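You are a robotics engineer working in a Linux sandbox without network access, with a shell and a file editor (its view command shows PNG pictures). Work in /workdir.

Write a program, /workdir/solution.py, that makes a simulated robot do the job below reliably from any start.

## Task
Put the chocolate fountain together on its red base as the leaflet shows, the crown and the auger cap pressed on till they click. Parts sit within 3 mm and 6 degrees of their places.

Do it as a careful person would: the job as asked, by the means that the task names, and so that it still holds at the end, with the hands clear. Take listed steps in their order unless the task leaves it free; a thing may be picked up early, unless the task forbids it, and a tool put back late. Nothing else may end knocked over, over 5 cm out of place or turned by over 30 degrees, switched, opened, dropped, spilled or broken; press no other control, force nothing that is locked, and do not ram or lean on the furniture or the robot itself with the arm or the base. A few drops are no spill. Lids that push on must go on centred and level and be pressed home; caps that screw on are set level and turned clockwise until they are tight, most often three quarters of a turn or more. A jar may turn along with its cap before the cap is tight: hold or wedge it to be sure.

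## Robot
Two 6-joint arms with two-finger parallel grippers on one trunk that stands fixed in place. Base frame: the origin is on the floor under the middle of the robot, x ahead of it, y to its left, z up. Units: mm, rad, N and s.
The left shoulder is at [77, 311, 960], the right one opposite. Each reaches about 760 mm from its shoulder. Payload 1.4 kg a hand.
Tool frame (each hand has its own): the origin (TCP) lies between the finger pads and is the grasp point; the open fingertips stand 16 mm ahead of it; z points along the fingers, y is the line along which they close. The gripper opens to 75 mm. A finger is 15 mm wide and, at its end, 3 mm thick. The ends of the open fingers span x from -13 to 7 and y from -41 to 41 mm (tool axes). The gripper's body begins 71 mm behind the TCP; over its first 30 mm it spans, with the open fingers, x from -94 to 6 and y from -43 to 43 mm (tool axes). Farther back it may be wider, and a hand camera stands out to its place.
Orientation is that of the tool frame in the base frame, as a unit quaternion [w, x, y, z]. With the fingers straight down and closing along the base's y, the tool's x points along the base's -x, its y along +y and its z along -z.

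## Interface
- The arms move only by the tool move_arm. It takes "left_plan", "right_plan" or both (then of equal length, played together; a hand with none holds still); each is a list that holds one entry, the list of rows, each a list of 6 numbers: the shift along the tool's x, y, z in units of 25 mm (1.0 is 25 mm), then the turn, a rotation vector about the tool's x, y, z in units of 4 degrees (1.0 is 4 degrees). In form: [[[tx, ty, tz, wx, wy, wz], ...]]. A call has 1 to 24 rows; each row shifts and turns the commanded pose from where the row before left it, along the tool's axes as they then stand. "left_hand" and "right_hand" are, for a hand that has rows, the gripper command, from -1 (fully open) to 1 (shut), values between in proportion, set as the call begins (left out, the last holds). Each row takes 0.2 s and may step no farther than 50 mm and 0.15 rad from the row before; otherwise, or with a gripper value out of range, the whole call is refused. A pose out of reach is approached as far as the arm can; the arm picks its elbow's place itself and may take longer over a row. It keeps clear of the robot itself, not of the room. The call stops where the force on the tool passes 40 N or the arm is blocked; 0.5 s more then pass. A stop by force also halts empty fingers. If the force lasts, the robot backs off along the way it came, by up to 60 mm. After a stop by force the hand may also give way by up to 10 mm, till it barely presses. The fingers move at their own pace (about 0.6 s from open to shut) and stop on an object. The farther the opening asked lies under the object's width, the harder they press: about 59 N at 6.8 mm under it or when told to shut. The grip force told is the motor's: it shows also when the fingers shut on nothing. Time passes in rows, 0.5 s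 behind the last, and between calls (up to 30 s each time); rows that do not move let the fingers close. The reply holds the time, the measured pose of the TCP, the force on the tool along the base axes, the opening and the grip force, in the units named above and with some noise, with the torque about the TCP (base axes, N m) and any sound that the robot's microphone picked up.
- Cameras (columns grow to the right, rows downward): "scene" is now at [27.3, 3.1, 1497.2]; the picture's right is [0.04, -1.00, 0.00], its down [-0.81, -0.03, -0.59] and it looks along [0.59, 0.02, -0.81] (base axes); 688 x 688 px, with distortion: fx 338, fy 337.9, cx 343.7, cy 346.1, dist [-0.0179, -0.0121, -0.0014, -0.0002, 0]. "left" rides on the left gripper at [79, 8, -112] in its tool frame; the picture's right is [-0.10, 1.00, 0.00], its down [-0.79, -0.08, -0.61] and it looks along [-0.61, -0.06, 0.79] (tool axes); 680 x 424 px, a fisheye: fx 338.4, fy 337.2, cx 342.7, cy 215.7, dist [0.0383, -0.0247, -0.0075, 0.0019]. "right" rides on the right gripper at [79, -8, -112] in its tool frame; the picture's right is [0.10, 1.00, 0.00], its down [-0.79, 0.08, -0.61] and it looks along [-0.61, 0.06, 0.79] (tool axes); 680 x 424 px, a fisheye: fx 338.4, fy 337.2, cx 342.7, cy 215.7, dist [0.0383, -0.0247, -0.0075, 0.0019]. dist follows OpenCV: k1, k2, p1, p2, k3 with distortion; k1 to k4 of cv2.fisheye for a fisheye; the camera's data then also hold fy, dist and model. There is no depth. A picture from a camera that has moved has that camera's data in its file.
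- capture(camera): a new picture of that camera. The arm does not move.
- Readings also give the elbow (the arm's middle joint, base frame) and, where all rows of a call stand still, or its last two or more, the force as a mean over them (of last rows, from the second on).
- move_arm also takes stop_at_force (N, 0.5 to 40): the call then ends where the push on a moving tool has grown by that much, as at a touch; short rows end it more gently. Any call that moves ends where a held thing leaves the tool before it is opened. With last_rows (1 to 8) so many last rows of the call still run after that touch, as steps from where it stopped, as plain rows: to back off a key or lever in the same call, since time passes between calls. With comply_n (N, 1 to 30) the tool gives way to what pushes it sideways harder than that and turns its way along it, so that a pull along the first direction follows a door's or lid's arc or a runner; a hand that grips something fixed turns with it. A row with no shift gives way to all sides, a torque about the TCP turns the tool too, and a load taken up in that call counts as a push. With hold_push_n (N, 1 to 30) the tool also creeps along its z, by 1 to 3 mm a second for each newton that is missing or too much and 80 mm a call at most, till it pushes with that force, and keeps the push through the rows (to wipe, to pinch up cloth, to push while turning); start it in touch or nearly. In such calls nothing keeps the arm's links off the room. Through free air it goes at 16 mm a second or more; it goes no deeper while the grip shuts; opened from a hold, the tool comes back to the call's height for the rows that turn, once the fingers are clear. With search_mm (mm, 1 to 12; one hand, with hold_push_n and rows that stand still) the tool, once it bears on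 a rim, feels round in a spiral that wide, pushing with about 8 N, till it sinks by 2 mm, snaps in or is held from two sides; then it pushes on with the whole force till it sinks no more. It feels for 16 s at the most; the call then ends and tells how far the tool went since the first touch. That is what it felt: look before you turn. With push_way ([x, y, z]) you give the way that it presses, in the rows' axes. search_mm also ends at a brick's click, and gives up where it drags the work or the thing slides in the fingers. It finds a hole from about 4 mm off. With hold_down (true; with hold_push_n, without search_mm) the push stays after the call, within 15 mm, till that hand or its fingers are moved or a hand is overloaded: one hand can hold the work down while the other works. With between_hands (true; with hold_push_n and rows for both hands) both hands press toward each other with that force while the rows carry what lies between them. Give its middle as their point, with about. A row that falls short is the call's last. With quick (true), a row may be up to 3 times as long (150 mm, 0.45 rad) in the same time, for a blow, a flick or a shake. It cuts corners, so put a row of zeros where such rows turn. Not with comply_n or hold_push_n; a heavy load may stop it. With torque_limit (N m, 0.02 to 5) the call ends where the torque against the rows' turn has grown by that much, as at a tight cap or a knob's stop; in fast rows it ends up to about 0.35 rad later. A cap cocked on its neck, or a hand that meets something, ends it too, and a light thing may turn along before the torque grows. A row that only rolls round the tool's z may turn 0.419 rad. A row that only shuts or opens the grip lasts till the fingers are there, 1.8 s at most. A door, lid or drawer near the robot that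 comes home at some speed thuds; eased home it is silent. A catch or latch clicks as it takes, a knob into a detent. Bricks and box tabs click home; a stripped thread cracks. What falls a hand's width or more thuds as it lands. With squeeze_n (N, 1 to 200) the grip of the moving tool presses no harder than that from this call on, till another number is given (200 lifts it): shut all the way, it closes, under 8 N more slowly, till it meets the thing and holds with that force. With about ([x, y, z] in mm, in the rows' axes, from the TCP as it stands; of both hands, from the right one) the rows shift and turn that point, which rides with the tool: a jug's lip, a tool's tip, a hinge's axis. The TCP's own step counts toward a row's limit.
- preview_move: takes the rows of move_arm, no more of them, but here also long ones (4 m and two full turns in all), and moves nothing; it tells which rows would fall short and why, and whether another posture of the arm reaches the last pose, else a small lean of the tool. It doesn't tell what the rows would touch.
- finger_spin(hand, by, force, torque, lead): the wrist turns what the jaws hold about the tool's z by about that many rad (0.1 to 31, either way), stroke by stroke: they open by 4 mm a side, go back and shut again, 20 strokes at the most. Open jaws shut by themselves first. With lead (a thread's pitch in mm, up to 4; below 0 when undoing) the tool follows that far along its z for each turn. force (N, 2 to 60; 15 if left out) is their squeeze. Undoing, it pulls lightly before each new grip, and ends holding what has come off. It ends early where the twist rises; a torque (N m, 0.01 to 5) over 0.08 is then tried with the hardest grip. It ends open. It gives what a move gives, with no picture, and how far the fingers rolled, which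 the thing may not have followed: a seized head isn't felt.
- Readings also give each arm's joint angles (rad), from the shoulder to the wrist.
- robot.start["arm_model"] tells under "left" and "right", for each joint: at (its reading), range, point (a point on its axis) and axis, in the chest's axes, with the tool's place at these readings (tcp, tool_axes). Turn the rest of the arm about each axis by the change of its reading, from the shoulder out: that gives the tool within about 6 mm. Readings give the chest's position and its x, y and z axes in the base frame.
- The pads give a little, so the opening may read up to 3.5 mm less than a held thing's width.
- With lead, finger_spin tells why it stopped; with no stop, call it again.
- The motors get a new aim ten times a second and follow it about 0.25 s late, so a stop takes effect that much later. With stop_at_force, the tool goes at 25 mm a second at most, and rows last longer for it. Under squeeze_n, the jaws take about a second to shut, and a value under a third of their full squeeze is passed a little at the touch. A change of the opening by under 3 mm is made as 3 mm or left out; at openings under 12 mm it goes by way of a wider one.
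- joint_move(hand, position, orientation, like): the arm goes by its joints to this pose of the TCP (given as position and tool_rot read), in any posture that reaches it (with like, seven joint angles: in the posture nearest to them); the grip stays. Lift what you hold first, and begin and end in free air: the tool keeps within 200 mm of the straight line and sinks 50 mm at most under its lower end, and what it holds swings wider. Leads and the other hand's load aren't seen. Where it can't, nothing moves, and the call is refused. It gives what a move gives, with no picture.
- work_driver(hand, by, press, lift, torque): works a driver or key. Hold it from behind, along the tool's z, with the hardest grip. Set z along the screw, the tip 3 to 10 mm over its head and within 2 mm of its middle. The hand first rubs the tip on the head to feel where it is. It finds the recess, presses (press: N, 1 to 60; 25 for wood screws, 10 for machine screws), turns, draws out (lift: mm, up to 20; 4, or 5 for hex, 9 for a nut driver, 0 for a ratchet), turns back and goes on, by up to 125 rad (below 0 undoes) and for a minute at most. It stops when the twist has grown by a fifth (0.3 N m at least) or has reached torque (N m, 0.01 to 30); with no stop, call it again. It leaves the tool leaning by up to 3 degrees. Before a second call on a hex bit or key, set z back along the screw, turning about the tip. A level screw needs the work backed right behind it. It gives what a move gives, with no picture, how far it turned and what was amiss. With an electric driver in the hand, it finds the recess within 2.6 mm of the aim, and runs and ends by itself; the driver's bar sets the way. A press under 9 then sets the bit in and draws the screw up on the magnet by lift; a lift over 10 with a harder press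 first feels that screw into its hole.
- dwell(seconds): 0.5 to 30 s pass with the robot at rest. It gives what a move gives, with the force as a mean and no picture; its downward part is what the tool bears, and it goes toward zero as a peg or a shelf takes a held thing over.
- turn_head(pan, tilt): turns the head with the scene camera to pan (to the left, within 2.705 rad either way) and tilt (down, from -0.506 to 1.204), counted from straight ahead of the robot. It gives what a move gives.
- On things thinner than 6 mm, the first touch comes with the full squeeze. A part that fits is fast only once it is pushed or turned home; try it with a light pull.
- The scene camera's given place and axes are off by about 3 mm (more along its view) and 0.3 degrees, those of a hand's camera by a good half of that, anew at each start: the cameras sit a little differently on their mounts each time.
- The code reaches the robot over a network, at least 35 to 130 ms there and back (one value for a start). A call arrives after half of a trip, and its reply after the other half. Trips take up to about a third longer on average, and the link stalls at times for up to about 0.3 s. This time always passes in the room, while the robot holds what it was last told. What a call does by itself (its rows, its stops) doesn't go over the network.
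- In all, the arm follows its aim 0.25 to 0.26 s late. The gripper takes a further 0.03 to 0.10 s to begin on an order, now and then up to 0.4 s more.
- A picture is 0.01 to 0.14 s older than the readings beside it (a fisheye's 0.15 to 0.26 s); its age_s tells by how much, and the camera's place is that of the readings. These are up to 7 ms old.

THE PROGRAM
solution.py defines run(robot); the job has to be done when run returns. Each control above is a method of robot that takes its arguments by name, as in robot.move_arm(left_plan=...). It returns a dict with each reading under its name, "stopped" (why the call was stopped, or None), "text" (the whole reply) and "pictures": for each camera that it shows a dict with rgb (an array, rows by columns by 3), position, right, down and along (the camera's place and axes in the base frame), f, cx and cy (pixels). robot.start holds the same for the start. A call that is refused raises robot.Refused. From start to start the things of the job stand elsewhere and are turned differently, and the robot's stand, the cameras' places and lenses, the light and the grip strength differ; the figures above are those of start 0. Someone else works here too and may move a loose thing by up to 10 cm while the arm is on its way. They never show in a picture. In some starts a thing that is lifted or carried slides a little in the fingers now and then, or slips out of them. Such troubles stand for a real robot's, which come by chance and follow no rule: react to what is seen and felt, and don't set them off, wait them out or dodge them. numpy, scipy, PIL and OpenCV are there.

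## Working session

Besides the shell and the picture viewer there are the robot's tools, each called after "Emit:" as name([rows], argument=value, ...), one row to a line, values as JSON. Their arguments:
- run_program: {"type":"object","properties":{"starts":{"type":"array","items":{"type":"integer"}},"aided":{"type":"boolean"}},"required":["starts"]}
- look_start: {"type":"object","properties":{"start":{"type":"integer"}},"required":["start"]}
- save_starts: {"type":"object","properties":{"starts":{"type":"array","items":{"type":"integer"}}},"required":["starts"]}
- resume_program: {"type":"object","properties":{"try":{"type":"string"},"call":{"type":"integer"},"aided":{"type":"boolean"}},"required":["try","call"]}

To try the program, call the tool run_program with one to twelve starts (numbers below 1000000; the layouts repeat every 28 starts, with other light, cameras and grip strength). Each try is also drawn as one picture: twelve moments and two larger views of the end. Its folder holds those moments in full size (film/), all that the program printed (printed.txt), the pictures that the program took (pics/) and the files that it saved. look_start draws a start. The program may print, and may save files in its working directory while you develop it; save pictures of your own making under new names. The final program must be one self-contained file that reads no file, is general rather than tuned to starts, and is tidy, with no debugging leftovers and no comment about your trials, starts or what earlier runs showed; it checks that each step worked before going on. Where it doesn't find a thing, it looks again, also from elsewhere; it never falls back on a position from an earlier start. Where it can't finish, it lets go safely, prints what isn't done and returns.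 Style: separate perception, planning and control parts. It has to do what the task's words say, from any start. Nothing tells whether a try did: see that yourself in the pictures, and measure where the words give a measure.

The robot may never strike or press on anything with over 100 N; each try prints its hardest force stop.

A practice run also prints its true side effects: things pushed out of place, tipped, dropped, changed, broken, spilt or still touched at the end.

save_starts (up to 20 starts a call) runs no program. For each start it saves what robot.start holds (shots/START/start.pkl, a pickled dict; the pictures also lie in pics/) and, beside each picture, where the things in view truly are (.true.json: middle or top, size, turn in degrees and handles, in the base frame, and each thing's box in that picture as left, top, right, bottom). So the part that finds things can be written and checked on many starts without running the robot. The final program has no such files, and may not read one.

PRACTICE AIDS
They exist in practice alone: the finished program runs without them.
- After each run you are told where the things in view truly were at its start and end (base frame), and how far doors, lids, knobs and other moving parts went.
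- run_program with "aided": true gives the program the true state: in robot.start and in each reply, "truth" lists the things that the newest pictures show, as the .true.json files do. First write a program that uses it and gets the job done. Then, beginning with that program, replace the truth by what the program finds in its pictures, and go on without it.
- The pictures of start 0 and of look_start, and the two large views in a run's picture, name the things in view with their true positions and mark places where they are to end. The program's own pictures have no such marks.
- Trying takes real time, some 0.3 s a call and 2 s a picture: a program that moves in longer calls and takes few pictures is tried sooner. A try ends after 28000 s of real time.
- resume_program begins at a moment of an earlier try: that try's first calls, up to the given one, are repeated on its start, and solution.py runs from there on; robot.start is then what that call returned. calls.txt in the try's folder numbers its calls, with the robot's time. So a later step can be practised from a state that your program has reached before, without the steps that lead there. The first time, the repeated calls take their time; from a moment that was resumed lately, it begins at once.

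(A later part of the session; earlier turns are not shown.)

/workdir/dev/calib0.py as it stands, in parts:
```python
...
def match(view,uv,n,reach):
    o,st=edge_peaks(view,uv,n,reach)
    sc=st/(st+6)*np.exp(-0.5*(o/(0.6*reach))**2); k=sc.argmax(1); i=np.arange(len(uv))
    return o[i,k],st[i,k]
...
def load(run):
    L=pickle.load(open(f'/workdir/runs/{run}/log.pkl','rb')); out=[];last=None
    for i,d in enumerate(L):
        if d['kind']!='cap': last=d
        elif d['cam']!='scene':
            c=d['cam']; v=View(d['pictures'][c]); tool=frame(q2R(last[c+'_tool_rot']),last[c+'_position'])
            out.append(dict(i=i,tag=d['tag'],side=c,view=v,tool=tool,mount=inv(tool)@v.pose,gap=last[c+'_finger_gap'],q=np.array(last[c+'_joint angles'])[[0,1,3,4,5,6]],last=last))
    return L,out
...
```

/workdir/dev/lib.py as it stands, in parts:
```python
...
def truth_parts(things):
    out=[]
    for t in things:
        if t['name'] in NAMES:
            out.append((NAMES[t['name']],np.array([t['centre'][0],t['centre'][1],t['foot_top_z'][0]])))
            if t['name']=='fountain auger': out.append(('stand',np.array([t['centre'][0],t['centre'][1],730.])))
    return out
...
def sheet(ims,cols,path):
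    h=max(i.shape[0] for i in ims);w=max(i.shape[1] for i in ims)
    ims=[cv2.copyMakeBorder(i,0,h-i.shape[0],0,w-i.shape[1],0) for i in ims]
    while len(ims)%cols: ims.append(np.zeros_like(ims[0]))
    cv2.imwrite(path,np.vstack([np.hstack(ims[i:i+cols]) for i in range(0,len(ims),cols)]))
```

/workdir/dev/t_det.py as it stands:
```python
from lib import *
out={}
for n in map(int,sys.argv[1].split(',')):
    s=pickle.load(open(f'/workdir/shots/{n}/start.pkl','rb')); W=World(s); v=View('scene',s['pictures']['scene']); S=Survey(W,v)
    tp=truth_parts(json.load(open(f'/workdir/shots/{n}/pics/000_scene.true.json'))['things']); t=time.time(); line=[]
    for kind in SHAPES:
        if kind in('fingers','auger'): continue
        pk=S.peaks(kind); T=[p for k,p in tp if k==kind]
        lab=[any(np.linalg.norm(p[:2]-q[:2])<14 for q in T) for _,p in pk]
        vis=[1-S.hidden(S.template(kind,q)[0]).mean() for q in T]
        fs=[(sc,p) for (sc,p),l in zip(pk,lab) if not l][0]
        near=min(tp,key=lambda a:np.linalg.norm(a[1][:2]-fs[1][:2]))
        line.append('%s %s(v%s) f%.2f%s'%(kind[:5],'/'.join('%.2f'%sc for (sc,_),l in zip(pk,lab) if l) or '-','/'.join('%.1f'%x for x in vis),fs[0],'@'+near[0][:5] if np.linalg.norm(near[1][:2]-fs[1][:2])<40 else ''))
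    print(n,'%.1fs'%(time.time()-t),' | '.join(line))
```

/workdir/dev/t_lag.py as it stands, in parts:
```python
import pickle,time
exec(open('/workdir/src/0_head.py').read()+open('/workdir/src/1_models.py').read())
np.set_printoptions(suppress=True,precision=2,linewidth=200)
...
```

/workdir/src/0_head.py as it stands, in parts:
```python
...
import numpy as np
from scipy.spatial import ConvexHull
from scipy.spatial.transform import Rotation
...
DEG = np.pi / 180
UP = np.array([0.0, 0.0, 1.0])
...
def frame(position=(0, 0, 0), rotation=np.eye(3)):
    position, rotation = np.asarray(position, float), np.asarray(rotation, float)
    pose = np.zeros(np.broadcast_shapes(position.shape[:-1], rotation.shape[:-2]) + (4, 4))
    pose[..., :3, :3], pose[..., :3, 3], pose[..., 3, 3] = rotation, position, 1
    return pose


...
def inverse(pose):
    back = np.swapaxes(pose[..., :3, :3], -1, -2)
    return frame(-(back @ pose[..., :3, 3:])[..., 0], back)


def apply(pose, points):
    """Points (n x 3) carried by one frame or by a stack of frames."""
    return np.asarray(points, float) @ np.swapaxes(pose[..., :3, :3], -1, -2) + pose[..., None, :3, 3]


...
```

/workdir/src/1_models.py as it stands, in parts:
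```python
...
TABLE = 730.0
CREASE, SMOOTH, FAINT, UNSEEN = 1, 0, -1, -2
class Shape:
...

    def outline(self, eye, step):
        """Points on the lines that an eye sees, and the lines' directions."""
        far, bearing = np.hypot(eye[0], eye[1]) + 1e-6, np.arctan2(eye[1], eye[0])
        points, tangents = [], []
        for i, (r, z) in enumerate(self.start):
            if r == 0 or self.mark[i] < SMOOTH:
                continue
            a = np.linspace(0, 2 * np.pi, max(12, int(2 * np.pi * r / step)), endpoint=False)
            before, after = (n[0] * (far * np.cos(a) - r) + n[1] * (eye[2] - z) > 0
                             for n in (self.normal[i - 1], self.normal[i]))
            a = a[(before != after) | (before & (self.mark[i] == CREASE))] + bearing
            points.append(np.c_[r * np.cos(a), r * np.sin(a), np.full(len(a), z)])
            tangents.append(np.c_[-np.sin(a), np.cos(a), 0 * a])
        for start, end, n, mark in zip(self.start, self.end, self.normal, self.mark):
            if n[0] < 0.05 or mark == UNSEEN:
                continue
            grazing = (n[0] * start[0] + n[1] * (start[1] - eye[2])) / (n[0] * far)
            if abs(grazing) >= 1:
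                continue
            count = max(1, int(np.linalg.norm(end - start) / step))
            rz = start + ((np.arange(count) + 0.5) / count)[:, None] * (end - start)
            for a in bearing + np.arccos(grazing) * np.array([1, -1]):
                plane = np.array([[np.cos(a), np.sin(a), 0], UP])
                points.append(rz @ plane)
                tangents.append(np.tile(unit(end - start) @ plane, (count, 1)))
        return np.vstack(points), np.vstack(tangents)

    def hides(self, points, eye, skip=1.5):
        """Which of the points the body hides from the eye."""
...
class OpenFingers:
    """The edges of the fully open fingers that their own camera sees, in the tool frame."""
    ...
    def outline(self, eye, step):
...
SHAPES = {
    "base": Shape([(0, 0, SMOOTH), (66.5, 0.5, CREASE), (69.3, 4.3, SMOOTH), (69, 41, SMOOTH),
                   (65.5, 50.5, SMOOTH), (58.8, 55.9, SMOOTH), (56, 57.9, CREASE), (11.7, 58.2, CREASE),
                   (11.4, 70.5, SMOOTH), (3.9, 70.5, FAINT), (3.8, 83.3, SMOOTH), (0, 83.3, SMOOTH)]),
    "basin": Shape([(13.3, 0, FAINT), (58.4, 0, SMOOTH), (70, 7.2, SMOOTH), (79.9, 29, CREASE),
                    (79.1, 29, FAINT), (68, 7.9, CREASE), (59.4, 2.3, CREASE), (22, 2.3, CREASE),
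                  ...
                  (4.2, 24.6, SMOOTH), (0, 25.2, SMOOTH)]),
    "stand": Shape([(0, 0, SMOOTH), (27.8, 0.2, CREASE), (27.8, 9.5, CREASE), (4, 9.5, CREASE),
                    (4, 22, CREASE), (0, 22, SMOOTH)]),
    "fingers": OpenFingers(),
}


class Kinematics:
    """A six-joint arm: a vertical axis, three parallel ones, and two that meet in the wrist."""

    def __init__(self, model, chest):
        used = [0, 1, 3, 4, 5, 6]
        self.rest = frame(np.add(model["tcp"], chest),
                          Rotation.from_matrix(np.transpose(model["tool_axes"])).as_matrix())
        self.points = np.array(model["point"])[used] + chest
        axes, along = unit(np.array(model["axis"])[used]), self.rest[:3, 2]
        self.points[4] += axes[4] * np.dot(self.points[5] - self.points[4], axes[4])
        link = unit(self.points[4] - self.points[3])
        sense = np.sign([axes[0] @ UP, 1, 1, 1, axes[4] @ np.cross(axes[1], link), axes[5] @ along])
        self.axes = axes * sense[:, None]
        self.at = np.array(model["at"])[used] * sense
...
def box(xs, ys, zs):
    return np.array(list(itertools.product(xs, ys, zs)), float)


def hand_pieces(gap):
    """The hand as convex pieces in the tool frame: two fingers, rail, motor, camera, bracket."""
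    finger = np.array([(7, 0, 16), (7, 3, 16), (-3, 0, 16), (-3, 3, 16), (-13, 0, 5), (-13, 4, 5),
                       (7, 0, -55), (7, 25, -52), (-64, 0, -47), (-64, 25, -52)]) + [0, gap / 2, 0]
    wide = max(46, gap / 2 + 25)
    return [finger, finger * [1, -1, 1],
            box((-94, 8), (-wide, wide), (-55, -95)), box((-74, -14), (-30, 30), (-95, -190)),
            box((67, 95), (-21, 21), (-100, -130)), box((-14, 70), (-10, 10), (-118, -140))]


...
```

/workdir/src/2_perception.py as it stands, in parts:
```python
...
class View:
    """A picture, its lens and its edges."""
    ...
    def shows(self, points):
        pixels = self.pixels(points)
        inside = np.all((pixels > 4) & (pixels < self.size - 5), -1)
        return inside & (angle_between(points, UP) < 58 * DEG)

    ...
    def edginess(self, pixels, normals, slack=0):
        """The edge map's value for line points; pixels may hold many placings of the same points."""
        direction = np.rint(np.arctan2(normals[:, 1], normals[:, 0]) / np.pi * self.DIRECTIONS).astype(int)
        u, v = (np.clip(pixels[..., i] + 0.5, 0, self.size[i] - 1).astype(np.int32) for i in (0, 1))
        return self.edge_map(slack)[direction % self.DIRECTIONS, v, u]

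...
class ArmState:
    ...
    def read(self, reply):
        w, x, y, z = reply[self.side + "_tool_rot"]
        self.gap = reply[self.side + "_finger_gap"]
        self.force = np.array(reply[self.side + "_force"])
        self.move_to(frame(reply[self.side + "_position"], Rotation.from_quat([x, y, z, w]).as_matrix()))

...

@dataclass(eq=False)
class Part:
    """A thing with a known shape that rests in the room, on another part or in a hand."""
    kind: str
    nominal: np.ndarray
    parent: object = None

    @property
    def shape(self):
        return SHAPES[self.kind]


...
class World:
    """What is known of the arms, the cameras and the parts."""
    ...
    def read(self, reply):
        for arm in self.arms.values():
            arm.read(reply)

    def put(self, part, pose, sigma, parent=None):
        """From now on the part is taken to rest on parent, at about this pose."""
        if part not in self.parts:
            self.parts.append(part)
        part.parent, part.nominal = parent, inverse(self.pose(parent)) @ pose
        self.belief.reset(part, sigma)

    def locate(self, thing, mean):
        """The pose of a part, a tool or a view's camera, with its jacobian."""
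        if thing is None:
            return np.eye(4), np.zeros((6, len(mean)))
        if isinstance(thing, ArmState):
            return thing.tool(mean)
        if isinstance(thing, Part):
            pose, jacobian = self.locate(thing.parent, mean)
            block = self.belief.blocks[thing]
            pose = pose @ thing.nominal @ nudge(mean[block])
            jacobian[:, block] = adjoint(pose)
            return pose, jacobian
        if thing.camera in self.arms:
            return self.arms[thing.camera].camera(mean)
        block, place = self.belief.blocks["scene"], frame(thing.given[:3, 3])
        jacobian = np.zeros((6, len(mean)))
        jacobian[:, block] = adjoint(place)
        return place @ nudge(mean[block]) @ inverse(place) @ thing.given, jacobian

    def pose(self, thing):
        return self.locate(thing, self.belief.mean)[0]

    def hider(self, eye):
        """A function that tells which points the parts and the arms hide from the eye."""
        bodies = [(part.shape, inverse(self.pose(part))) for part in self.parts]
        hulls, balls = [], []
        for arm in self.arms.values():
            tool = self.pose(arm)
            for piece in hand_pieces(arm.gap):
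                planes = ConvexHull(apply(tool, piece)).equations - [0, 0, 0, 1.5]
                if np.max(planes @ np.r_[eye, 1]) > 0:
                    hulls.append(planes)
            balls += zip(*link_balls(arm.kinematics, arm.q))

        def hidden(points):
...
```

View /workdir/dev/a.png

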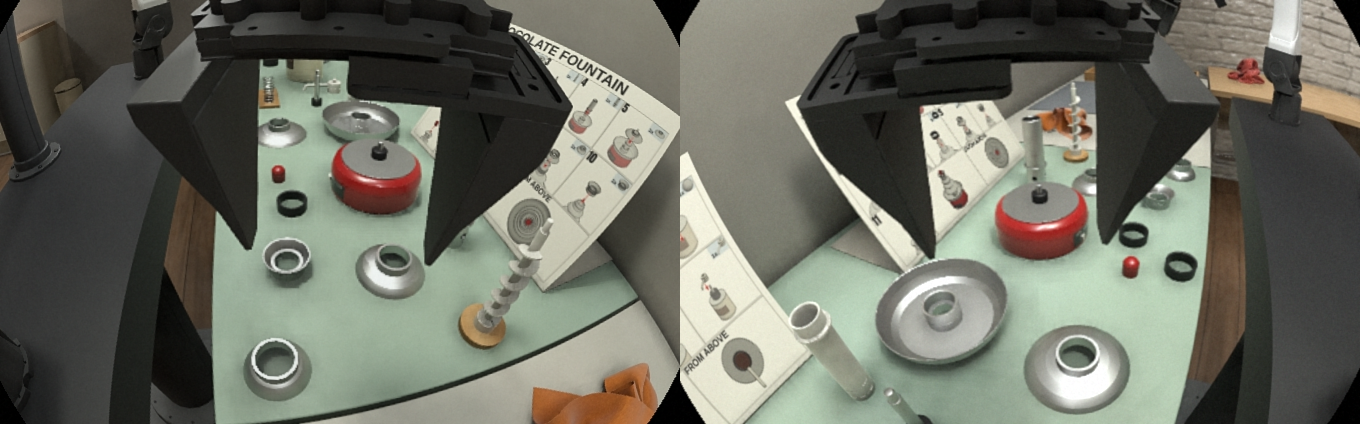

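```bash
cd /workdir/src; python3 - <<'E'
s=open('1_models.py').read()
s=s.replace('''    "fingers": OpenFingers(),
}
''','''    "fingers": OpenFingers(),
}

# Rings (r, z) on each part's surface, and their colour.
COLOURS = {
    "base": [(69.5, 25, "red"), (63, 53.5, "red"), (40, 58.5, "steel")],
    "basin": [(45, 3, "steel"), (72, 18, "steel")],
    "large tier": [(36, 12.5, "steel"), (46, 8, "steel")],
    "medium tier": [(33, 12.5, "steel")],
    "small tier": [(26, 13, "steel")],
    "crown": [(22, 19, "steel")],
    "spacer": [(22, 8, "dark"), (18.2, 8, "dark")],
    "tower": [(14.5, 122, "dark")],
    "cap": [(10.8, 9, "red"), (5, 24.5, "red")],
    "stand": [(21, 10, "wood")],
}
''')
s=s.replace('''def hand_pieces(gap):''','''PLATE = np.array([[-90, -430, 825], [160, 430, 866]])


def hand_pieces(gap):''').replace("PLATE = np","# The plate that both arms stand on, as the corners of a box.\nPLATE = np")
open('1_models.py','w').write(s)
s=open('2_perception.py').read()
s=s.replace("        hulls, balls = [], []\n","        hulls, balls = [ConvexHull(box(*PLATE.T)).equations], []\n")
open('2_perception.py','w').write(s)
E
cat > 3_finding.py <<'E'


def ramp(value, start, end):
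    return np.clip((value - start) / (end - start), 0, 1)


class Survey:
    """Looks over the table in one view for parts that stand upright, and for what else is on it."""

    AREA = np.array([[130, -620], [850, 620]])
    TILE = 40

    def __init__(self, world, view):
        self.world, self.view = world, view
        camera = world.pose(view)
        self.eye, self.back = camera[:3, 3], inverse(camera)
        self.hidden = world.hider(self.eye)
        self.colours = self.sort_colours()

    def pixels(self, points):
        return self.view.pixels(apply(self.back, points))

    def sees(self, points):
        return self.view.shows(apply(self.back, points)) & ~self.hidden(points)

    def sample(self, image, pixels):
        u, v = (np.clip(pixels[..., i] + 0.5, 0, self.view.size[i] - 1).astype(np.int32) for i in (0, 1))
        return image[v, u]

    def sort_colours(self):
        """How well each pixel fits each named colour, judged against the table's own."""
        logs = np.log(cv2.GaussianBlur(self.view.rgb, (0, 0), 0.8) + 12)
        middle = box(np.arange(250, 600, 8), np.arange(-260, 300, 8), [TABLE])
        samples = self.sample(logs, self.pixels(middle[self.sees(middle)])).reshape(-1, 3)
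        samples = samples if len(samples) > 50 else logs[::8, ::8].reshape(-1, 3)
        green = samples @ [-0.5, 1, -0.5]
        difference = logs - np.median(samples[green >= np.median(green)], 0)
        pink, warm, light = (difference @ np.float32(w) for w in ([0.5, -1, 0.5], [1, 0, -1], [1 / 3] * 3))
        neutral = ramp(np.abs(warm), 0.25, 0.12)
        return {"red": ramp(pink, 0.15, 0.3) * ramp(warm, 0.3, 0.6),
                "wood": ramp(warm, 0.15, 0.3) * ramp(pink, 0.2, 0.1) * ramp(light, -0.7, -0.4),
                "dark": ramp(light, -0.35, -0.8) * neutral,
                "steel": ramp(pink, 0.02, 0.05) * neutral * ramp(light, -1.1, -0.7),
                "table": ramp(np.abs(pink), 0.05, 0.03) * neutral * ramp(light, -0.7, -0.45)}

    def rings(self, kind, spot):
        """The points of the part's coloured rings that would show, and a ring of table round it."""
        shape, a = SHAPES[kind], np.linspace(0, 2 * np.pi, 20, endpoint=False)
        for r, z, colour in COLOURS[kind] + [(shape.radius + 7, 0, "table")]:
            points = np.c_[r * np.cos(a), r * np.sin(a), np.full(len(a), z)]
            points = points[~shape.hides(points, self.eye - spot)]
            if len(points):
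                yield points + spot, colour

    def best_in_tile(self, kind, spot):
        """The place near a spot where edges and colours speak most for the part, and how much."""
        shape, view, eye = SHAPES[kind], self.view, self.eye - spot
        pixel = np.linalg.norm(eye) / view.focal[0]
        steps = np.linspace(-self.TILE / 2, self.TILE / 2, int(1.1 * self.TILE / pixel) + 2)
        shifts = box(steps, steps, [0])

        def placed(points):
            pixels = self.pixels(points)
            return pixels + np.tensordot(shifts, self.pixels(points + np.eye(3)[:, None]) - pixels, 1)

        *own, around = [self.sample(self.colours[colour], placed(points)).mean(1)
                        for points, colour in self.rings(kind, spot)]
        colour = np.mean(own, 0) if own else 0 * around
        likely = (colour > 0.25) & (around > 0.25)
        if not likely.any():
            return 0, spot
        shifts = shifts[likely]
        points, tangents = shape.outline(eye, World.SPACING * pixel)
        keep = np.flatnonzero(~shape.hides(points, eye))
        keep = keep[::1 + len(keep) // 100]
        normals = view.normals(apply(self.back, points[keep] + spot), tangents[keep] @ self.back[:3, :3].T)
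        score = view.edginess(placed(points[keep] + spot), normals).mean(1)
        score = score + 0.3 * colour[likely] + 0.3 * around[likely]
        return score.max(), spot + shifts[score.argmax()]

    def peaks(self, kind, spots):
        return sorted((self.best_in_tile(kind, spot) for spot in spots), key=lambda peak: -peak[0])

    def tiles(self):
        """The middles of the tiles of table that are in view."""
        spots = box(*(np.arange(low, high, self.TILE) for low, high in self.AREA.T), [TABLE])
        spots = spots[self.view.shows(apply(self.back, spots))]
        table = self.sample(self.colours["table"], self.pixels(spots)) > 0.5
        return spots[np.any(np.linalg.norm(spots[:, None] - spots[table], axis=2) < 125, 1)]
E
cd ../dev; export OMP_NUM_THREADS=1 OPENBLAS_NUM_THREADS=1; sed -i "s/pk=S.peaks(kind);/pk=S.peaks(kind,S.tiles());/; s/vis=\[1-S.hidden(S.template(kind,q)\[0\]).mean() for q in T\]/vis=[S.sees(np.vstack([p for p,c in S.rings(kind,q)])).mean() for q in T]/; s/'\/'.join('%.2f'%sc for (sc,_),l in zip(pk,lab) if l) or '-'/'\/'.join('%.2f'%max([sc for sc,p in pk if np.linalg.norm(p[:2]-q[:2])<14]+[0]) for q in T)/" t_det.py
python3 t_det.py 0,1,2,3,4,5,6,7 > o0.txt & python3 t_det.py 8,9,10,13,14,17,20,25 > o13.txt; wait; cat o0.txt o13.txt
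```

```text
0 4.6s base 0.91(v1.0) f0.70@basin | basin 1.03(v1.0) f0.76@basin | tower 0.93(v1.0) f0.73 | large 1.01(v1.0) f0.61@basin | mediu 0.91(v1.0) f0.93@large | small 0.93(v1.0) f0.91@mediu | space 1.07/1.06(v1.0/1.0) f0.61 | crown 1.03(v1.0) f0.82@small | cap 1.03(v1.0) f0.47 | stand 0.57(v1.0) f0.59
1 4.9s base 0.92(v1.0) f0.54 | basin 0.00(v0.0) f0.63@base | tower 0.00(v0.0) f0.71 | large 0.80(v0.4) f0.51 | mediu 0.59(v0.3) f0.69@small | small 0.95(v0.8) f0.88@crown | space 1.04/1.06(v1.0/1.0) f0.66 | crown 0.99(v1.0) f0.84@small | cap 0.98(v1.0) f0.44 | stand 0.00(v0.0) f0.65
2 4.7s base 0.56(v0.5) f0.57@base | basin 0.72(v0.3) f0.63 | tower 0.57(v0.4) f0.71 | large 1.00(v1.0) f0.61@mediu | mediu 0.94(v1.0) f0.89@large | small 0.96(v1.0) f0.89@mediu | space 1.10/1.11(v1.0/0.9) f0.76 | crown 0.98(v1.0) f0.81@small | cap 0.99(v1.0) f0.50@cap | stand 0.62(v0.2) f0.64
3 4.8s base 0.72(v0.8) f0.51@large | basin 0.55(v0.1) f0.61 | tower 0.00(v0.2) f0.72 | large 1.02(v0.9) f0.60@mediu | mediu 0.96(v0.9) f0.91@large | small 0.83(v1.0) f0.92@mediu | space 1.09/1.05(v1.0/1.0) f0.68 | crown 1.03(v1.0) f0.78@small | cap 1.05(v1.0) f0.50 | stand 0.39(v0.1) f0.63
4 5.2s base 0.96(v1.0) f0.71@basin | basin 1.04(v1.0) f0.92@basin | tower 0.82(v1.0) f0.73 | large 1.06(v1.0) f0.67@mediu | mediu 0.98(v1.0) f0.89@large | small 0.96(v1.0) f0.92@mediu | space 1.14/1.09(v1.0/1.0) f0.80 | crown 0.97(v1.0) f0.81@small | cap 1.03(v1.0) f0.42 | stand 0.72(v1.0) f0.73@auger
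5 3.8s base 0.74(v0.6) f0.49 | basin 0.00(v0.1) f0.62 | tower 0.91(v1.0) f0.68 | large 0.90(v0.8) f0.61@mediu | mediu 0.94(v1.0) f0.89@large | small 0.96(v1.0) f0.96@mediu | space 1.11/1.15(v1.0/1.0) f0.70 | crown 0.99(v1.0) f0.83@small | cap 1.01(v1.0) f0.47 | stand 0.73(v1.0) f0.60
6 5.2s base 0.94(v1.0) f0.72@basin | basin 1.05(v1.0) f0.73@basin | tower 0.93(v1.0) f0.82 | large 1.05(v1.0) f0.64@mediu | mediu 0.97(v1.0) f0.92@large | small 0.95(v1.0) f0.95@mediu | space 1.16/1.17(v1.0/1.0) f0.70 | crown 0.70(v1.0) f0.81@small | cap 1.02(v1.0) f0.58@cap | stand 0.79(v1.0) f0.62
7 4.4s base 0.91(v1.0) f0.64@basin | basin 1.04(v1.0) f0.65 | tower 0.89(v1.0) f0.70 | large 1.00(v1.0) f0.57@basin | mediu 0.83(v0.8) f0.92@large | small 0.94(v1.0) f0.89@mediu | space 1.10/1.11(v1.0/1.0) f0.64@small | crown 1.01(v1.0) f0.81@small | cap 0.00(v1.0) f0.47 | stand 0.00(v0.0) f0.63
8 5.1s base 0.76(v0.7) f0.49@large | basin 0.00(v0.0) f0.59 | tower 0.96(v1.0) f0.70 | large 0.82(v0.6) f0.65@mediu | mediu 0.98(v1.0) f0.71@crown | small 0.99(v1.0) f0.95@mediu | space 1.17/1.18(v1.0/1.0) f0.62 | crown 1.01(v1.0) f0.80@small | cap 1.03(v1.0) f0.46 | stand 0.75(v1.0) f0.62
9 5.2s base 1.00(v1.0) f0.63@base | basin 0.48(v0.1) f0.68@base | tower 0.00(v0.0) f0.76 | large 1.04(v0.9) f0.62@mediu | mediu 0.97(v1.0) f0.91@large | small 0.89(v0.9) f0.93@mediu | space 1.07/1.14(v1.0/1.0) f0.64 | crown 0.96(v1.0) f0.78@small | cap 1.01(v1.0) f0.52 | stand 0.52(v0.6) f0.61
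10 4.2s base 0.57(v0.4) f0.51 | basin 0.48(v0.0) f0.63 | tower 0.76(v0.7) f0.70 | large 0.75(v0.7) f0.67@mediu | mediu 0.97(v1.0) f0.69@crown | small 0.94(v1.0) f0.92@mediu | space 1.10/0.88(v1.0/0.6) f0.70 | crown 0.98(v1.0) f0.77@small | cap 0.00(v0.4) f0.46 | stand 0.75(v1.0) f0.62
13 5.1s base 0.87(v0.9) f0.71@base | basin 0.61(v0.2) f0.65@base | tower 0.95(v1.0) f0.71 | large 1.04(v1.0) f0.61@mediu | mediu 0.96(v0.9) f0.90@large | small 1.02(v1.0) f0.94@crown | space 1.09/0.98(v1.0/1.0) f0.63 | crown 1.01(v1.0) f0.87@small | cap 1.01(v1.0) f0.46 | stand 0.72(v0.4) f0.71
14 4.6s base 0.93(v1.0) f0.77@base | basin 0.00(v0.3) f0.66@base | tower 0.96(v1.0) f0.67 | large 1.02(v1.0) f0.65@mediu | mediu 1.00(v1.0) f0.87@large | small 0.90(v1.0) f0.94@mediu | space 1.08/1.07(v1.0/1.0) f0.72 | crown 0.96(v1.0) f0.80@small | cap 1.00(v1.0) f0.43 | stand 0.77(v1.0) f0.57
17 4.8s base 0.95(v0.9) f0.64@basin | basin 0.92(v0.7) f0.68@base | tower 0.97(v1.0) f0.74@space | large 0.89(v0.8) f0.63@mediu | mediu 1.01(v1.0) f0.81@large | small 0.75(v0.6) f0.95@mediu | space 1.07/1.08(v1.0/1.0) f0.65@auger | crown 1.01(v1.0) f0.69@mediu | cap 0.96(v0.9) f0.45 | stand 0.55(v1.0) f0.63
20 4.4s base 0.89(v0.9) f0.56@base | basin 0.79(v0.5) f0.73@base | tower 0.85(v1.0) f0.70@space | large 0.97(v0.9) f0.65@mediu | mediu 1.01(v1.0) f0.85@large | small 0.98(v1.0) f0.94@mediu | space 1.08/1.00(v1.0/1.0) f0.60 | crown 0.63(v0.5) f0.83@small | cap 1.04(v1.0) f0.46 | stand 0.70(v0.9) f0.62
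25 5.2s base 0.95(v1.0) f0.67@basin | basin 1.06(v1.0) f0.80@basin | tower 0.89(v1.0) f0.70 | large 1.06(v1.0) f0.67@mediu | mediu 0.95(v1.0) f0.95@large | small 1.01(v1.0) f0.95@mediu | space 0.94/1.11(v1.0/1.0) f0.55@small | crown 1.01(v1.0) f0.82@small | cap 1.01(v1.0) f0.46 | stand 0.75(v1.0) f0.61
```

```bash
cd /workdir/src; python3 - <<'E'
s=open('1_models.py').read()
s=s.replace('''(27.8, 9.5, CREASE), (4, 9.5, CREASE),
                    (4, 22, CREASE), (0, 22, SMOOTH)])''','''(27.8, 9.5, CREASE), (4, 9.5, UNSEEN),
                    (4, 22, FAINT), (0, 22, SMOOTH)])''')
open('1_models.py','w').write(s)
s=open('3_finding.py').read()
s=s.replace('''        neutral = ramp(np.abs(warm), 0.25, 0.12)
''','''        neutral = ramp(np.abs(warm), 0.25, 0.12)
        rough = cv2.morphologyEx(light, cv2.MORPH_GRADIENT, np.ones((3, 3), np.uint8))
''').replace('''* neutral * ramp(light, -0.7, -0.45)}''','''* neutral * ramp(light, -0.7, -0.45)
                * ramp(rough, 0.2, 0.08)}''').replace("shape.radius + 7","shape.radius + 10.5")
s=s.replace("ramp(warm, 0.15, 0.3) * ramp(pink, 0.2, 0.1) * ramp(light, -0.7, -0.4)","ramp(warm, 0.12, 0.25) * ramp(pink, 0.2, 0.1) * ramp(light, -0.8, -0.55)")
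open('3_finding.py','w').write(s)
E
cd ../dev; export OMP_NUM_THREADS=1 OPENBLAS_NUM_THREADS=1; python3 t_det.py 0,4,5,6,7 > o0.txt & python3 t_det.py 8,14,17,20,25 > o13.txt; wait; cat o0.txt o13.txt
python3 - <<'E'
from lib import *
ims=[]
for n in (0,4,6,17):
    s=pickle.load(open(f'/workdir/shots/{n}/start.pkl','rb')); W=World(s); v=View('scene',s['pictures']['scene']); S=Survey(W,v)
    tp=truth_parts(json.load(open(f'/workdir/shots/{n}/pics/000_scene.true.json'))['things'])
    c=S.pixels([tp[0][1]])[0].astype(int); sl=np.s_[c[1]-70:c[1]+110,c[0]-180:c[0]+160]; C=S.colours
    ims+=[v.rgb[sl][...,::-1].astype(np.uint8),(255*np.dstack([C['steel'],C['table']*.6,np.maximum(C['wood'],0)])[sl]).astype(np.uint8)]
sheet([cv2.resize(i,None,fx=2,fy=2,interpolation=cv2.INTER_NEAREST) for i in ims],2,'a.png')
E
```

```text
0 4.0s base 0.90(v1.0) f0.68@basin | basin 1.00(v1.0) f0.82@basin | tower 0.91(v1.0) f0.73 | large 1.01(v1.0) f0.55@mediu | mediu 0.84(v1.0) f0.79@large | small 0.90(v1.0) f0.77@crown | space 0.99/1.05(v1.0/1.0) f0.54 | crown 1.02(v1.0) f0.72@small | cap 0.98(v1.0) f0.45 | stand 0.61(v1.0) f0.61
4 4.9s base 1.01(v1.0) f0.69@basin | basin 1.01(v1.0) f0.79@basin | tower 0.80(v1.0) f0.71 | large 1.06(v1.0) f0.67@mediu | mediu 0.98(v1.0) f0.79@large | small 0.96(v1.0) f0.83@crown | space 1.07/1.01(v1.0/1.0) f0.76 | crown 0.96(v1.0) f0.78@crown | cap 1.01(v1.0) f0.42 | stand 0.84(v1.0) f0.64
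5 3.7s base 0.66(v0.6) f0.49 | basin 0.00(v0.1) f0.62 | tower 0.90(v1.0) f0.67 | large 0.89(v0.8) f0.61@mediu | mediu 0.94(v1.0) f0.73@large | small 0.92(v1.0) f0.83@crown | space 1.05/1.08(v1.0/1.0) f0.57 | crown 0.97(v1.0) f0.75@small | cap 0.95(v1.0) f0.43 | stand 0.82(v1.0) f0.66
6 4.7s base 0.93(v1.0) f0.67@basin | basin 1.00(v1.0) f0.72@basin | tower 0.90(v1.0) f0.82 | large 1.05(v1.0) f0.64@mediu | mediu 0.97(v1.0) f0.82@large | small 0.95(v1.0) f0.73@mediu | space 1.09/1.10(v1.0/1.0) f0.67 | crown 0.69(v1.0) f0.77@small | cap 1.01(v1.0) f0.57@cap | stand 0.84(v1.0) f0.66
7 4.4s base 0.88(v1.0) f0.63@basin | basin 1.01(v1.0) f0.64@base | tower 0.87(v1.0) f0.68 | large 1.00(v1.0) f0.54 | mediu 0.82(v0.8) f0.75@large | small 0.94(v1.0) f0.85@crown | space 1.02/1.03(v1.0/1.0) f0.57 | crown 0.95(v1.0) f0.74@small | cap 0.00(v1.0) f0.44 | stand 0.00(v0.0) f0.69
8 4.1s base 0.74(v0.7) f0.44@base | basin 0.00(v0.0) f0.58@base | tower 0.91(v1.0) f0.70 | large 0.79(v0.6) f0.65@mediu | mediu 0.98(v1.0) f0.71@crown | small 0.99(v1.0) f0.94@crown | space 1.11/1.12(v1.0/1.0) f0.56 | crown 1.00(v1.0) f0.72@small | cap 1.06(v1.0) f0.44 | stand 0.83(v1.0) f0.63
14 4.0s base 0.95(v1.0) f0.75@base | basin 0.34(v0.3) f0.66@base | tower 0.89(v1.0) f0.64 | large 1.02(v1.0) f0.65@mediu | mediu 1.00(v1.0) f0.79@large | small 0.90(v1.0) f0.91@crown | space 1.06/1.05(v1.0/1.0) f0.60 | crown 0.97(v1.0) f0.74@small | cap 1.00(v1.0) f0.43 | stand 0.82(v1.0) f0.63
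17 4.5s base 0.97(v0.9) f0.61@basin | basin 0.90(v0.7) f0.70@base | tower 0.97(v1.0) f0.66@space | large 0.89(v0.8) f0.60@mediu | mediu 0.97(v1.0) f0.75@large | small 0.75(v0.6) f0.93@crown | space 1.07/1.08(v1.0/1.0) f0.59@auger | crown 0.98(v1.0) f0.66@mediu | cap 0.97(v0.9) f0.44 | stand 0.60(v1.0) f0.67
20 4.0s base 0.90(v0.9) f0.55@basin | basin 0.75(v0.5) f0.71@base | tower 0.84(v1.0) f0.70@space | large 0.94(v0.9) f0.65@mediu | mediu 1.01(v1.0) f0.76@large | small 0.98(v1.0) f0.75@mediu | space 1.06/0.96(v1.0/0.9) f0.55 | crown 0.64(v0.5) f0.80@small | cap 1.02(v1.0) f0.45 | stand 0.83(v0.9) f0.63
25 4.9s base 0.96(v1.0) f0.65@basin | basin 1.04(v1.0) f0.80@basin | tower 0.88(v1.0) f0.69 | large 1.06(v1.0) f0.64@mediu | mediu 0.95(v1.0) f0.85@large | small 1.01(v1.0) f0.87@crown | space 0.88/1.08(v1.0/1.0) f0.51@small | crown 1.00(v1.0) f0.76@small | cap 1.02(v1.0) f0.42 | stand 0.87(v0.9) f0.66
```

View /workdir/dev/a.png

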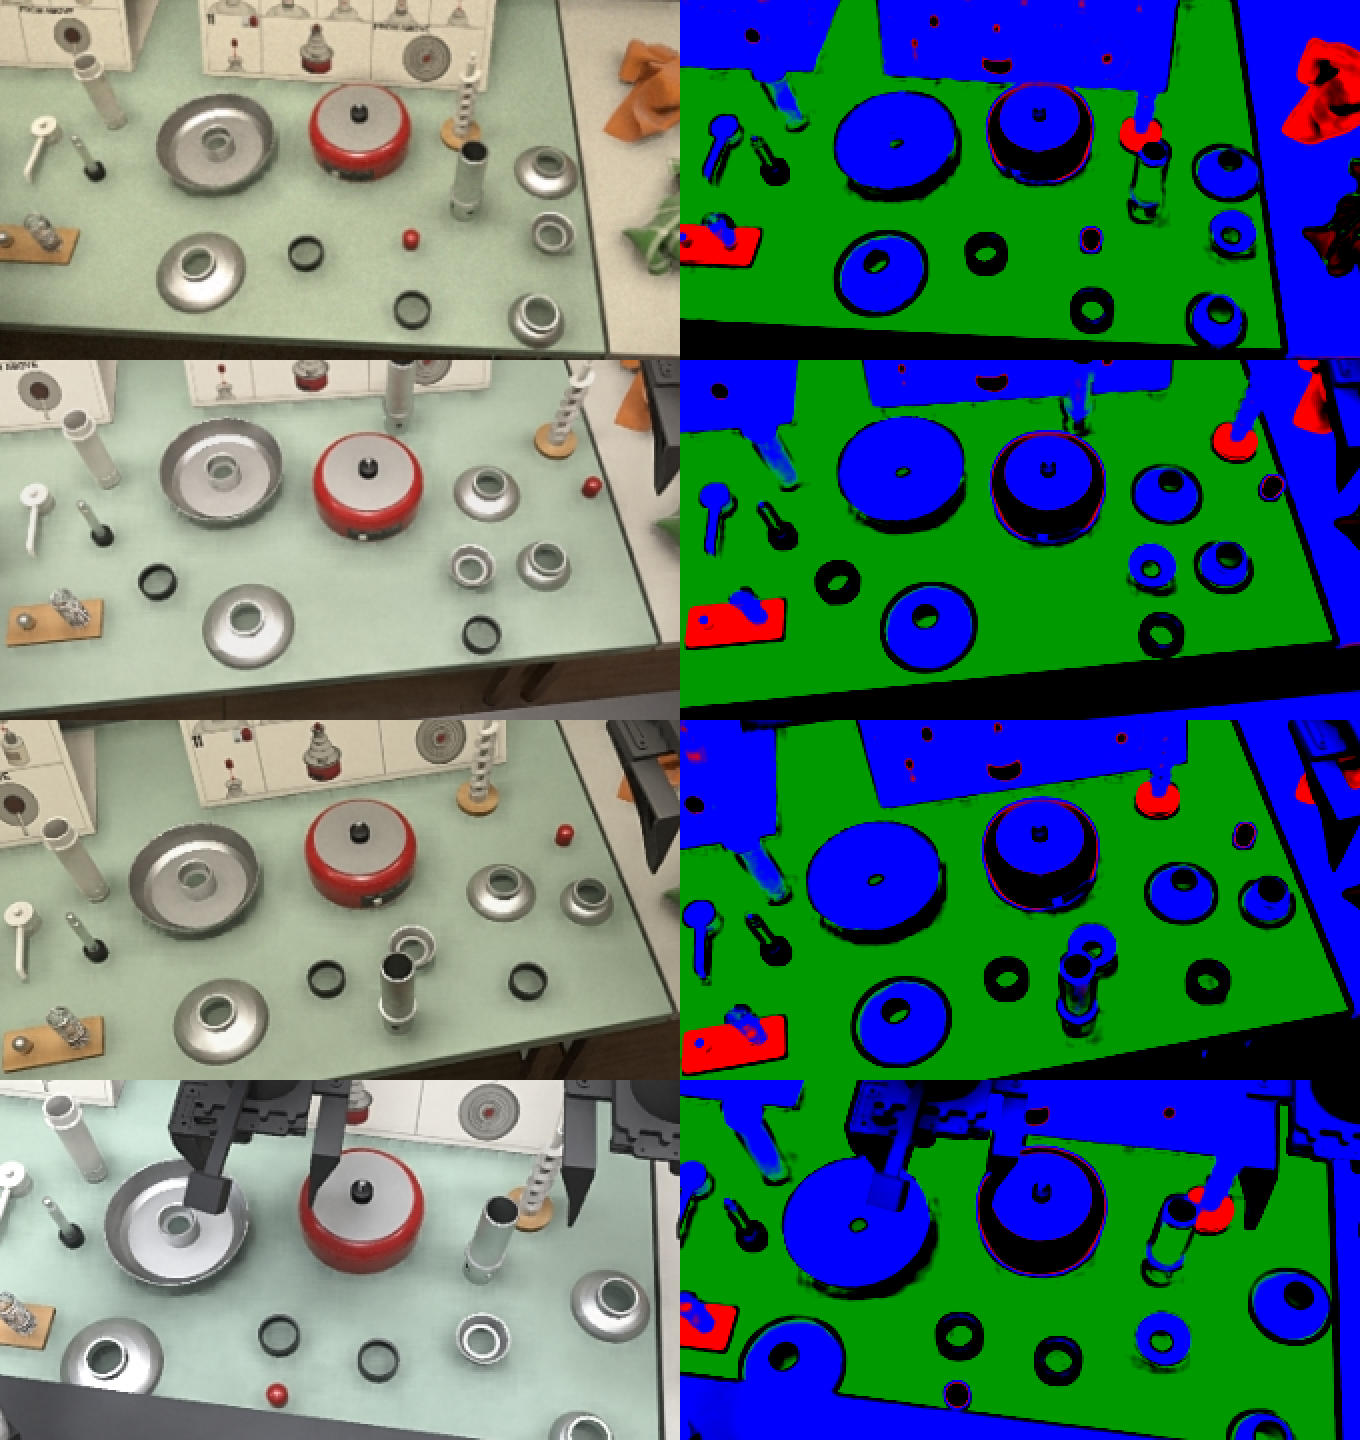

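```bash
cd /workdir/src; python3 - <<'E'
s=open('3_finding.py').read()
a=s.index("    def best_in_tile(")
s=s[:a]+'''    def match(self, kind, spot, shifts, careful=False):
        """How much edges and colours speak for the part at spot + each shift.

        A careful match leaves out what known things hide."""
        shape, view, eye = SHAPES[kind], self.view, self.eye - spot

        def placed(points):
            pixels = self.pixels(points)
            return pixels + np.tensordot(shifts, self.pixels(points + np.eye(3)[:, None]) - pixels, 1)

        def shown(points):
            return self.sees(points) if careful else np.ones(len(points), bool)

        rings = [(points[shown(points)], colour) for points, colour in self.rings(kind, spot)]
        if len(rings) < 2 or any(len(points) == 0 for points, _ in rings):
            return np.zeros(len(shifts))
        *own, around = [self.sample(self.colours[colour], placed(points)).mean(1) for points, colour in rings]
        likely = (np.mean(own, 0) > 0.25) & (around > 0.2)
        score = likely * 0.3 * (np.mean(own, 0) + around)
        if likely.any():
            points, tangents = shape.outline(eye, World.SPACING * np.linalg.norm(eye) / view.focal[0])
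            keep = np.flatnonzero(~shape.hides(points, eye))
            keep = keep[::1 + len(keep) // 100]
            seen = shown(points[keep] + spot)
            if seen.mean() < 0.55:
                return np.zeros(len(shifts))
            points, tangents, shifts = points[keep[seen]] + spot, tangents[keep[seen]], shifts[likely]
            normals = view.normals(apply(self.back, points), tangents @ self.back[:3, :3].T)
            score[likely] += view.edginess(placed(points), normals).mean(1)
        return score

    def best_near(self, kind, spot, span, careful=False):
        pixel = np.linalg.norm(self.eye - spot) / self.view.focal[0]
        steps = np.linspace(-span / 2, span / 2, int((2.5 if careful else 1.1) * span / pixel) + 2)
        shifts = box(steps, steps, [0])
        score = self.match(kind, spot, shifts, careful)
        return score.max(), spot + shifts[score.argmax()]

    def find(self, parts):
        """Looks for parts whose place is not known, and puts those it finds into the world."""
        tiles = box(*(np.arange(low, high, self.TILE) for low, high in self.AREA.T), [TABLE])
        tiles = tiles[self.view.shows(apply(self.back, tiles))]
        table = tiles[self.sample(self.colours["table"], self.pixels(tiles)) > 0.5]
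        tiles = tiles[np.any(np.linalg.norm(tiles[:, None] - table, axis=2) < 125, 1)]
        leads = []
        for kind in dict.fromkeys(part.kind for part in parts):
            peaks = sorted((self.best_near(kind, tile, self.TILE) for tile in tiles), key=lambda peak: -peak[0])
            leads += [(kind, spot) for score, spot in peaks[:12] if score > 0.45]
        missing = list(parts)
        while missing:
            wanted = {part.kind: part for part in missing}
            leads = [(kind, spot) for kind, spot in leads if kind in wanted and self.world.has_room(kind, spot, -4)]
            scored = [self.best_near(kind, spot, 6, careful=True) for kind, spot in leads]
            best = max(range(len(leads)), key=lambda i: scored[i][0], default=None)
            if best is None or scored[best][0] < self.SURE:
                break
            part = wanted[leads.pop(best)[0]]
            self.world.put(part, frame(scored[best][1]), ON_TABLE)
            hidden = self.world.hider(self.eye)
            fit = self.world.fit(self.view, part, hidden)
            if fit and fit.good:
                missing.remove(part)
                self.hidden = hidden
            else:
                self.world.parts.remove(part)
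        return missing

    def clutter(self):
        """How high unknown things may stand on the table."""
        logs_plain = self.colours["plain"] > 0.5
        green, known = self.colours["table"] > 0.5, np.zeros(logs_plain.shape, np.uint8)
        for part in self.world.parts:
            outline = self.pixels(apply(self.world.pose(part), part.shape.surface(12)))
            cv2.fillConvexPoly(known, cv2.convexHull(np.rint(outline).astype(np.int32)), 1)
        known = cv2.dilate(known, np.ones((9, 9), np.uint8)) > 0
        xs, ys = (np.arange(low, high, Clutter.CELL) for low, high in self.AREA.T)
        cells = box(xs, ys, [TABLE]).reshape(len(xs), len(ys), 3)

        def heights(taken, smallest, highest):
            taken = cv2.morphologyEx(np.uint8(taken & ~known), cv2.MORPH_OPEN, np.ones((smallest,) * 2, np.uint8))
            levels = [self.sample(taken, self.pixels(cells + UP * z)) for z in np.arange(0, highest, Clutter.CELL)]
            return np.cumprod(levels, 0).sum(0) * Clutter.CELL

        def within(points, margin):
            planes = ConvexHull(points).equations
            return np.all(cells[..., :2] @ planes[:, :2].T + planes[:, 2] < -margin, -1)

        free = self.sample(green, self.pixels(cells)) & self.view.shows(apply(self.back, cells))
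        top = cells[ndimage.binary_opening(free, iterations=4)][:, :2]
        on_table, in_front = within(top, 12), within(np.vstack([top, [0, 0]]), 0)
        beside = heights(~green & ~logs_plain, 9, 70) * ~in_front
        return Clutter(self.AREA[0], np.where(on_table, heights(~green, 3, 150), beside), on_table)


class Clutter:
    """The things that are no parts of the fountain, as heights over a grid on the table."""

    CELL = 6

    def __init__(self, corner, heights, on_table):
        self.corner, self.heights = np.r_[corner, TABLE], heights
        filled = np.arange(0, 260, self.CELL) < heights[..., None]
        self.field = ndimage.distance_transform_edt(~filled).astype(np.float32) * self.CELL - self.CELL / 2
        self.inland = ndimage.distance_transform_edt(on_table & (heights == 0)) * self.CELL

    def cell(self, points):
        index = np.rint((points - self.corner) / self.CELL).astype(int)
        return tuple(np.moveaxis(np.clip(index, 0, np.array(self.field.shape) - 1), -1, 0))

    def distance(self, points):
        return self.field[self.cell(points)]

    def free_round(self, spots):
        """The radius of bare table round each spot."""
        return self.inland[self.cell(spots)[:2]]
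'''
s=s.replace("logs_plain","plain").replace("    TILE = 40\n","    TILE = 40\n    SURE = 0.76\n")
s=s.replace('''                "table": ramp(np.abs(pink), 0.05, 0.03) * neutral * ramp(light, -0.7, -0.45)
                * ramp(rough, 0.2, 0.08)}''','''                "table": ramp(np.abs(pink), 0.05, 0.03) * plain, "plain": plain}''')
s=s.replace('''        return {"red"''','''        plain = neutral * ramp(light, -0.7, -0.45) * ramp(rough, 0.2, 0.08)
        return {"red"''')
open('3_finding.py','w').write(s)
s=open('2_perception.py').read()
s=s.replace('''    def locate(self, thing, mean):''','''    def has_room(self, kind, spot, gap):
        """Whether a part could stand at a spot with a gap to all known parts."""
        return all(np.linalg.norm(self.pose(part)[:2, 3] - spot[:2]) > part.shape.radius + SHAPES[kind].radius + gap
                   for part in self.parts if self.pose(part)[2, 3] < TABLE + 5)

    def locate(self, thing, mean):''')
s=s.replace('''@dataclass(eq=False)
class Part:''','''# How unsure a part's pose is when it has just been found on the table.
ON_TABLE = np.array([4, 4, 0.3, 0.1 * DEG, 0.1 * DEG, 0])


@dataclass(eq=False)
class Part:''').replace("    nominal: np.ndarray\n","    nominal: np.ndarray = None\n")
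open('2_perception.py','w').write(s)
s=open('1_models.py').read()
s=s.replace('''    def outline(self, eye, step):
        """Points on''','''    def surface(self, count):
        """Points on the rings of the profile."""
        a = np.linspace(0, 2 * np.pi, count, endpoint=False)
        return np.vstack([np.c_[r * np.cos(a), r * np.sin(a), np.full(count, z)] for r, z in self.start])

    def outline(self, eye, step):
        """Points on''')
open('1_models.py','w').write(s)
s=open('0_head.py').read()
s=s.replace("from scipy.spatial import ConvexHull","from scipy import ndimage\nfrom scipy.spatial import ConvexHull")
open('0_head.py','w').write(s)
E
cd ../dev; export OMP_NUM_THREADS=1 OPENBLAS_NUM_THREADS=1; cat > t_det.py <<'E'
from lib import *
KINDS=['base','basin','tower','large tier','medium tier','small tier','spacer','spacer','crown','cap','stand']
ims=[]
for n in map(int,sys.argv[1].split(',')):
    s=pickle.load(open(f'/workdir/shots/{n}/start.pkl','rb')); W=World(s); v=View('scene',s['pictures']['scene']); S=Survey(W,v)
    tp=truth_parts(json.load(open(f'/workdir/shots/{n}/pics/000_scene.true.json'))['things']); t=time.time()
    miss=S.find([Part(k) for k in KINDS]); t1=time.time()
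    wrong=[(p.kind,W.pose(p)[:2,3].round()) for p in W.parts if min(np.linalg.norm(W.pose(p)[:2,3]-q[:2]) for k,q in tp if k==p.kind)>16]
    vis=['%s(%s)'%(m.kind,'/'.join('%.1f'%S.sees(np.vstack([p for p,c in S.rings(k,q)])).mean() for k,q in tp if k==m.kind)) for m in miss]
    print(n,'%.1fs'%(t1-t),'WRONG' if wrong else '',wrong or '','missing',*vis)
    if len(sys.argv)>2:
        for p in list(W.parts):
            if p.kind=='stand': W.put(Part('auger'),W.pose(p)@frame([0,0,10]),ON_TABLE)
        C=S.clutter(); h=cv2.applyColorMap(np.clip(C.heights*1.6,0,255).astype(np.uint8),cv2.COLORMAP_TURBO); h[(C.inland>0)]=(60,110,60)
        for k,q in tp: cv2.circle(h,(int((q[1]+620)/6),int((q[0]-130)/6)),int(SHAPES[k].radius/6),(255,255,255),1)
        ims+=[v.rgb[190:490,...,::-1].astype(np.uint8),cv2.resize(h[::-1,::-1],None,fx=2.5,fy=2.5,interpolation=cv2.INTER_NEAREST)]
if ims: sheet(ims,2,'a.png')
E
python3 t_det.py 0,4,6,25 1 > o0.txt; python3 t_det.py 1,2,3,5,7,8,9,10,11,12,13,14 >> o0.txt & python3 t_det.py 15,16,17,18,19,20,21,22,23,24,26,27 > o13.txt; wait; cat o0.txt o13.txt; df -h /workdir; ls /workdir/runs/006_start0/pics | head -4
```

```text
0 7.5s   missing
4 8.7s   missing
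6 8.6s   missing
25 7.8s   missing
1 6.6s   missing basin(0.0) tower(0.0) large tier(0.4) medium tier(0.3) stand(0.0)
2 6.9s   missing base(0.5) basin(0.3) tower(0.5) stand(0.3)
3 6.8s   missing basin(0.1) tower(0.2) stand(0.1)
5 6.5s   missing basin(0.1)
7 7.0s   missing cap(0.2) stand(0.0)
8 7.4s   missing basin(0.0) large tier(0.6)
9 6.9s   missing basin(0.1) tower(0.0)
10 6.1s   missing base(0.4) basin(0.0) spacer(0.8/0.6) cap(0.0)
11 6.4s   missing base(0.5) basin(0.1) tower(0.7)
12 7.4s   missing tower(0.0) cap(0.0) stand(0.1)
13 7.7s   missing basin(0.3)
14 7.4s   missing basin(0.3)
15 5.8s   missing base(0.1) basin(0.2) small tier(0.6) spacer(0.0/0.5)
16 6.9s   missing basin(0.1) tower(0.4) cap(0.7) stand(0.0)
17 7.3s   missing
18 6.7s   missing tower(0.0) stand(0.3)
19 7.2s   missing base(0.4) basin(0.1) large tier(0.6) stand(0.0)
20 7.2s   missing basin(0.5)
21 7.1s   missing base(0.3) basin(0.5)
22 7.4s   missing basin(0.3) stand(0.1)
23 7.6s WRONG [('small tier', array([291., -44.]))] missing basin(0.2) crown(0.8) cap(0.0)
24 7.8s   missing base(0.5) basin(0.4) tower(0.5)
26 6.6s   missing basin(0.2) tower(0.6) cap(0.1)
27 7.7s   missing basin(0.0)
Filesystem      Size  Used Avail Use% Mounted on
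/dev/vda        252G  1.9G   80G   3% /
000_left.json
000_left.png
000_right.json
000_right.png
```

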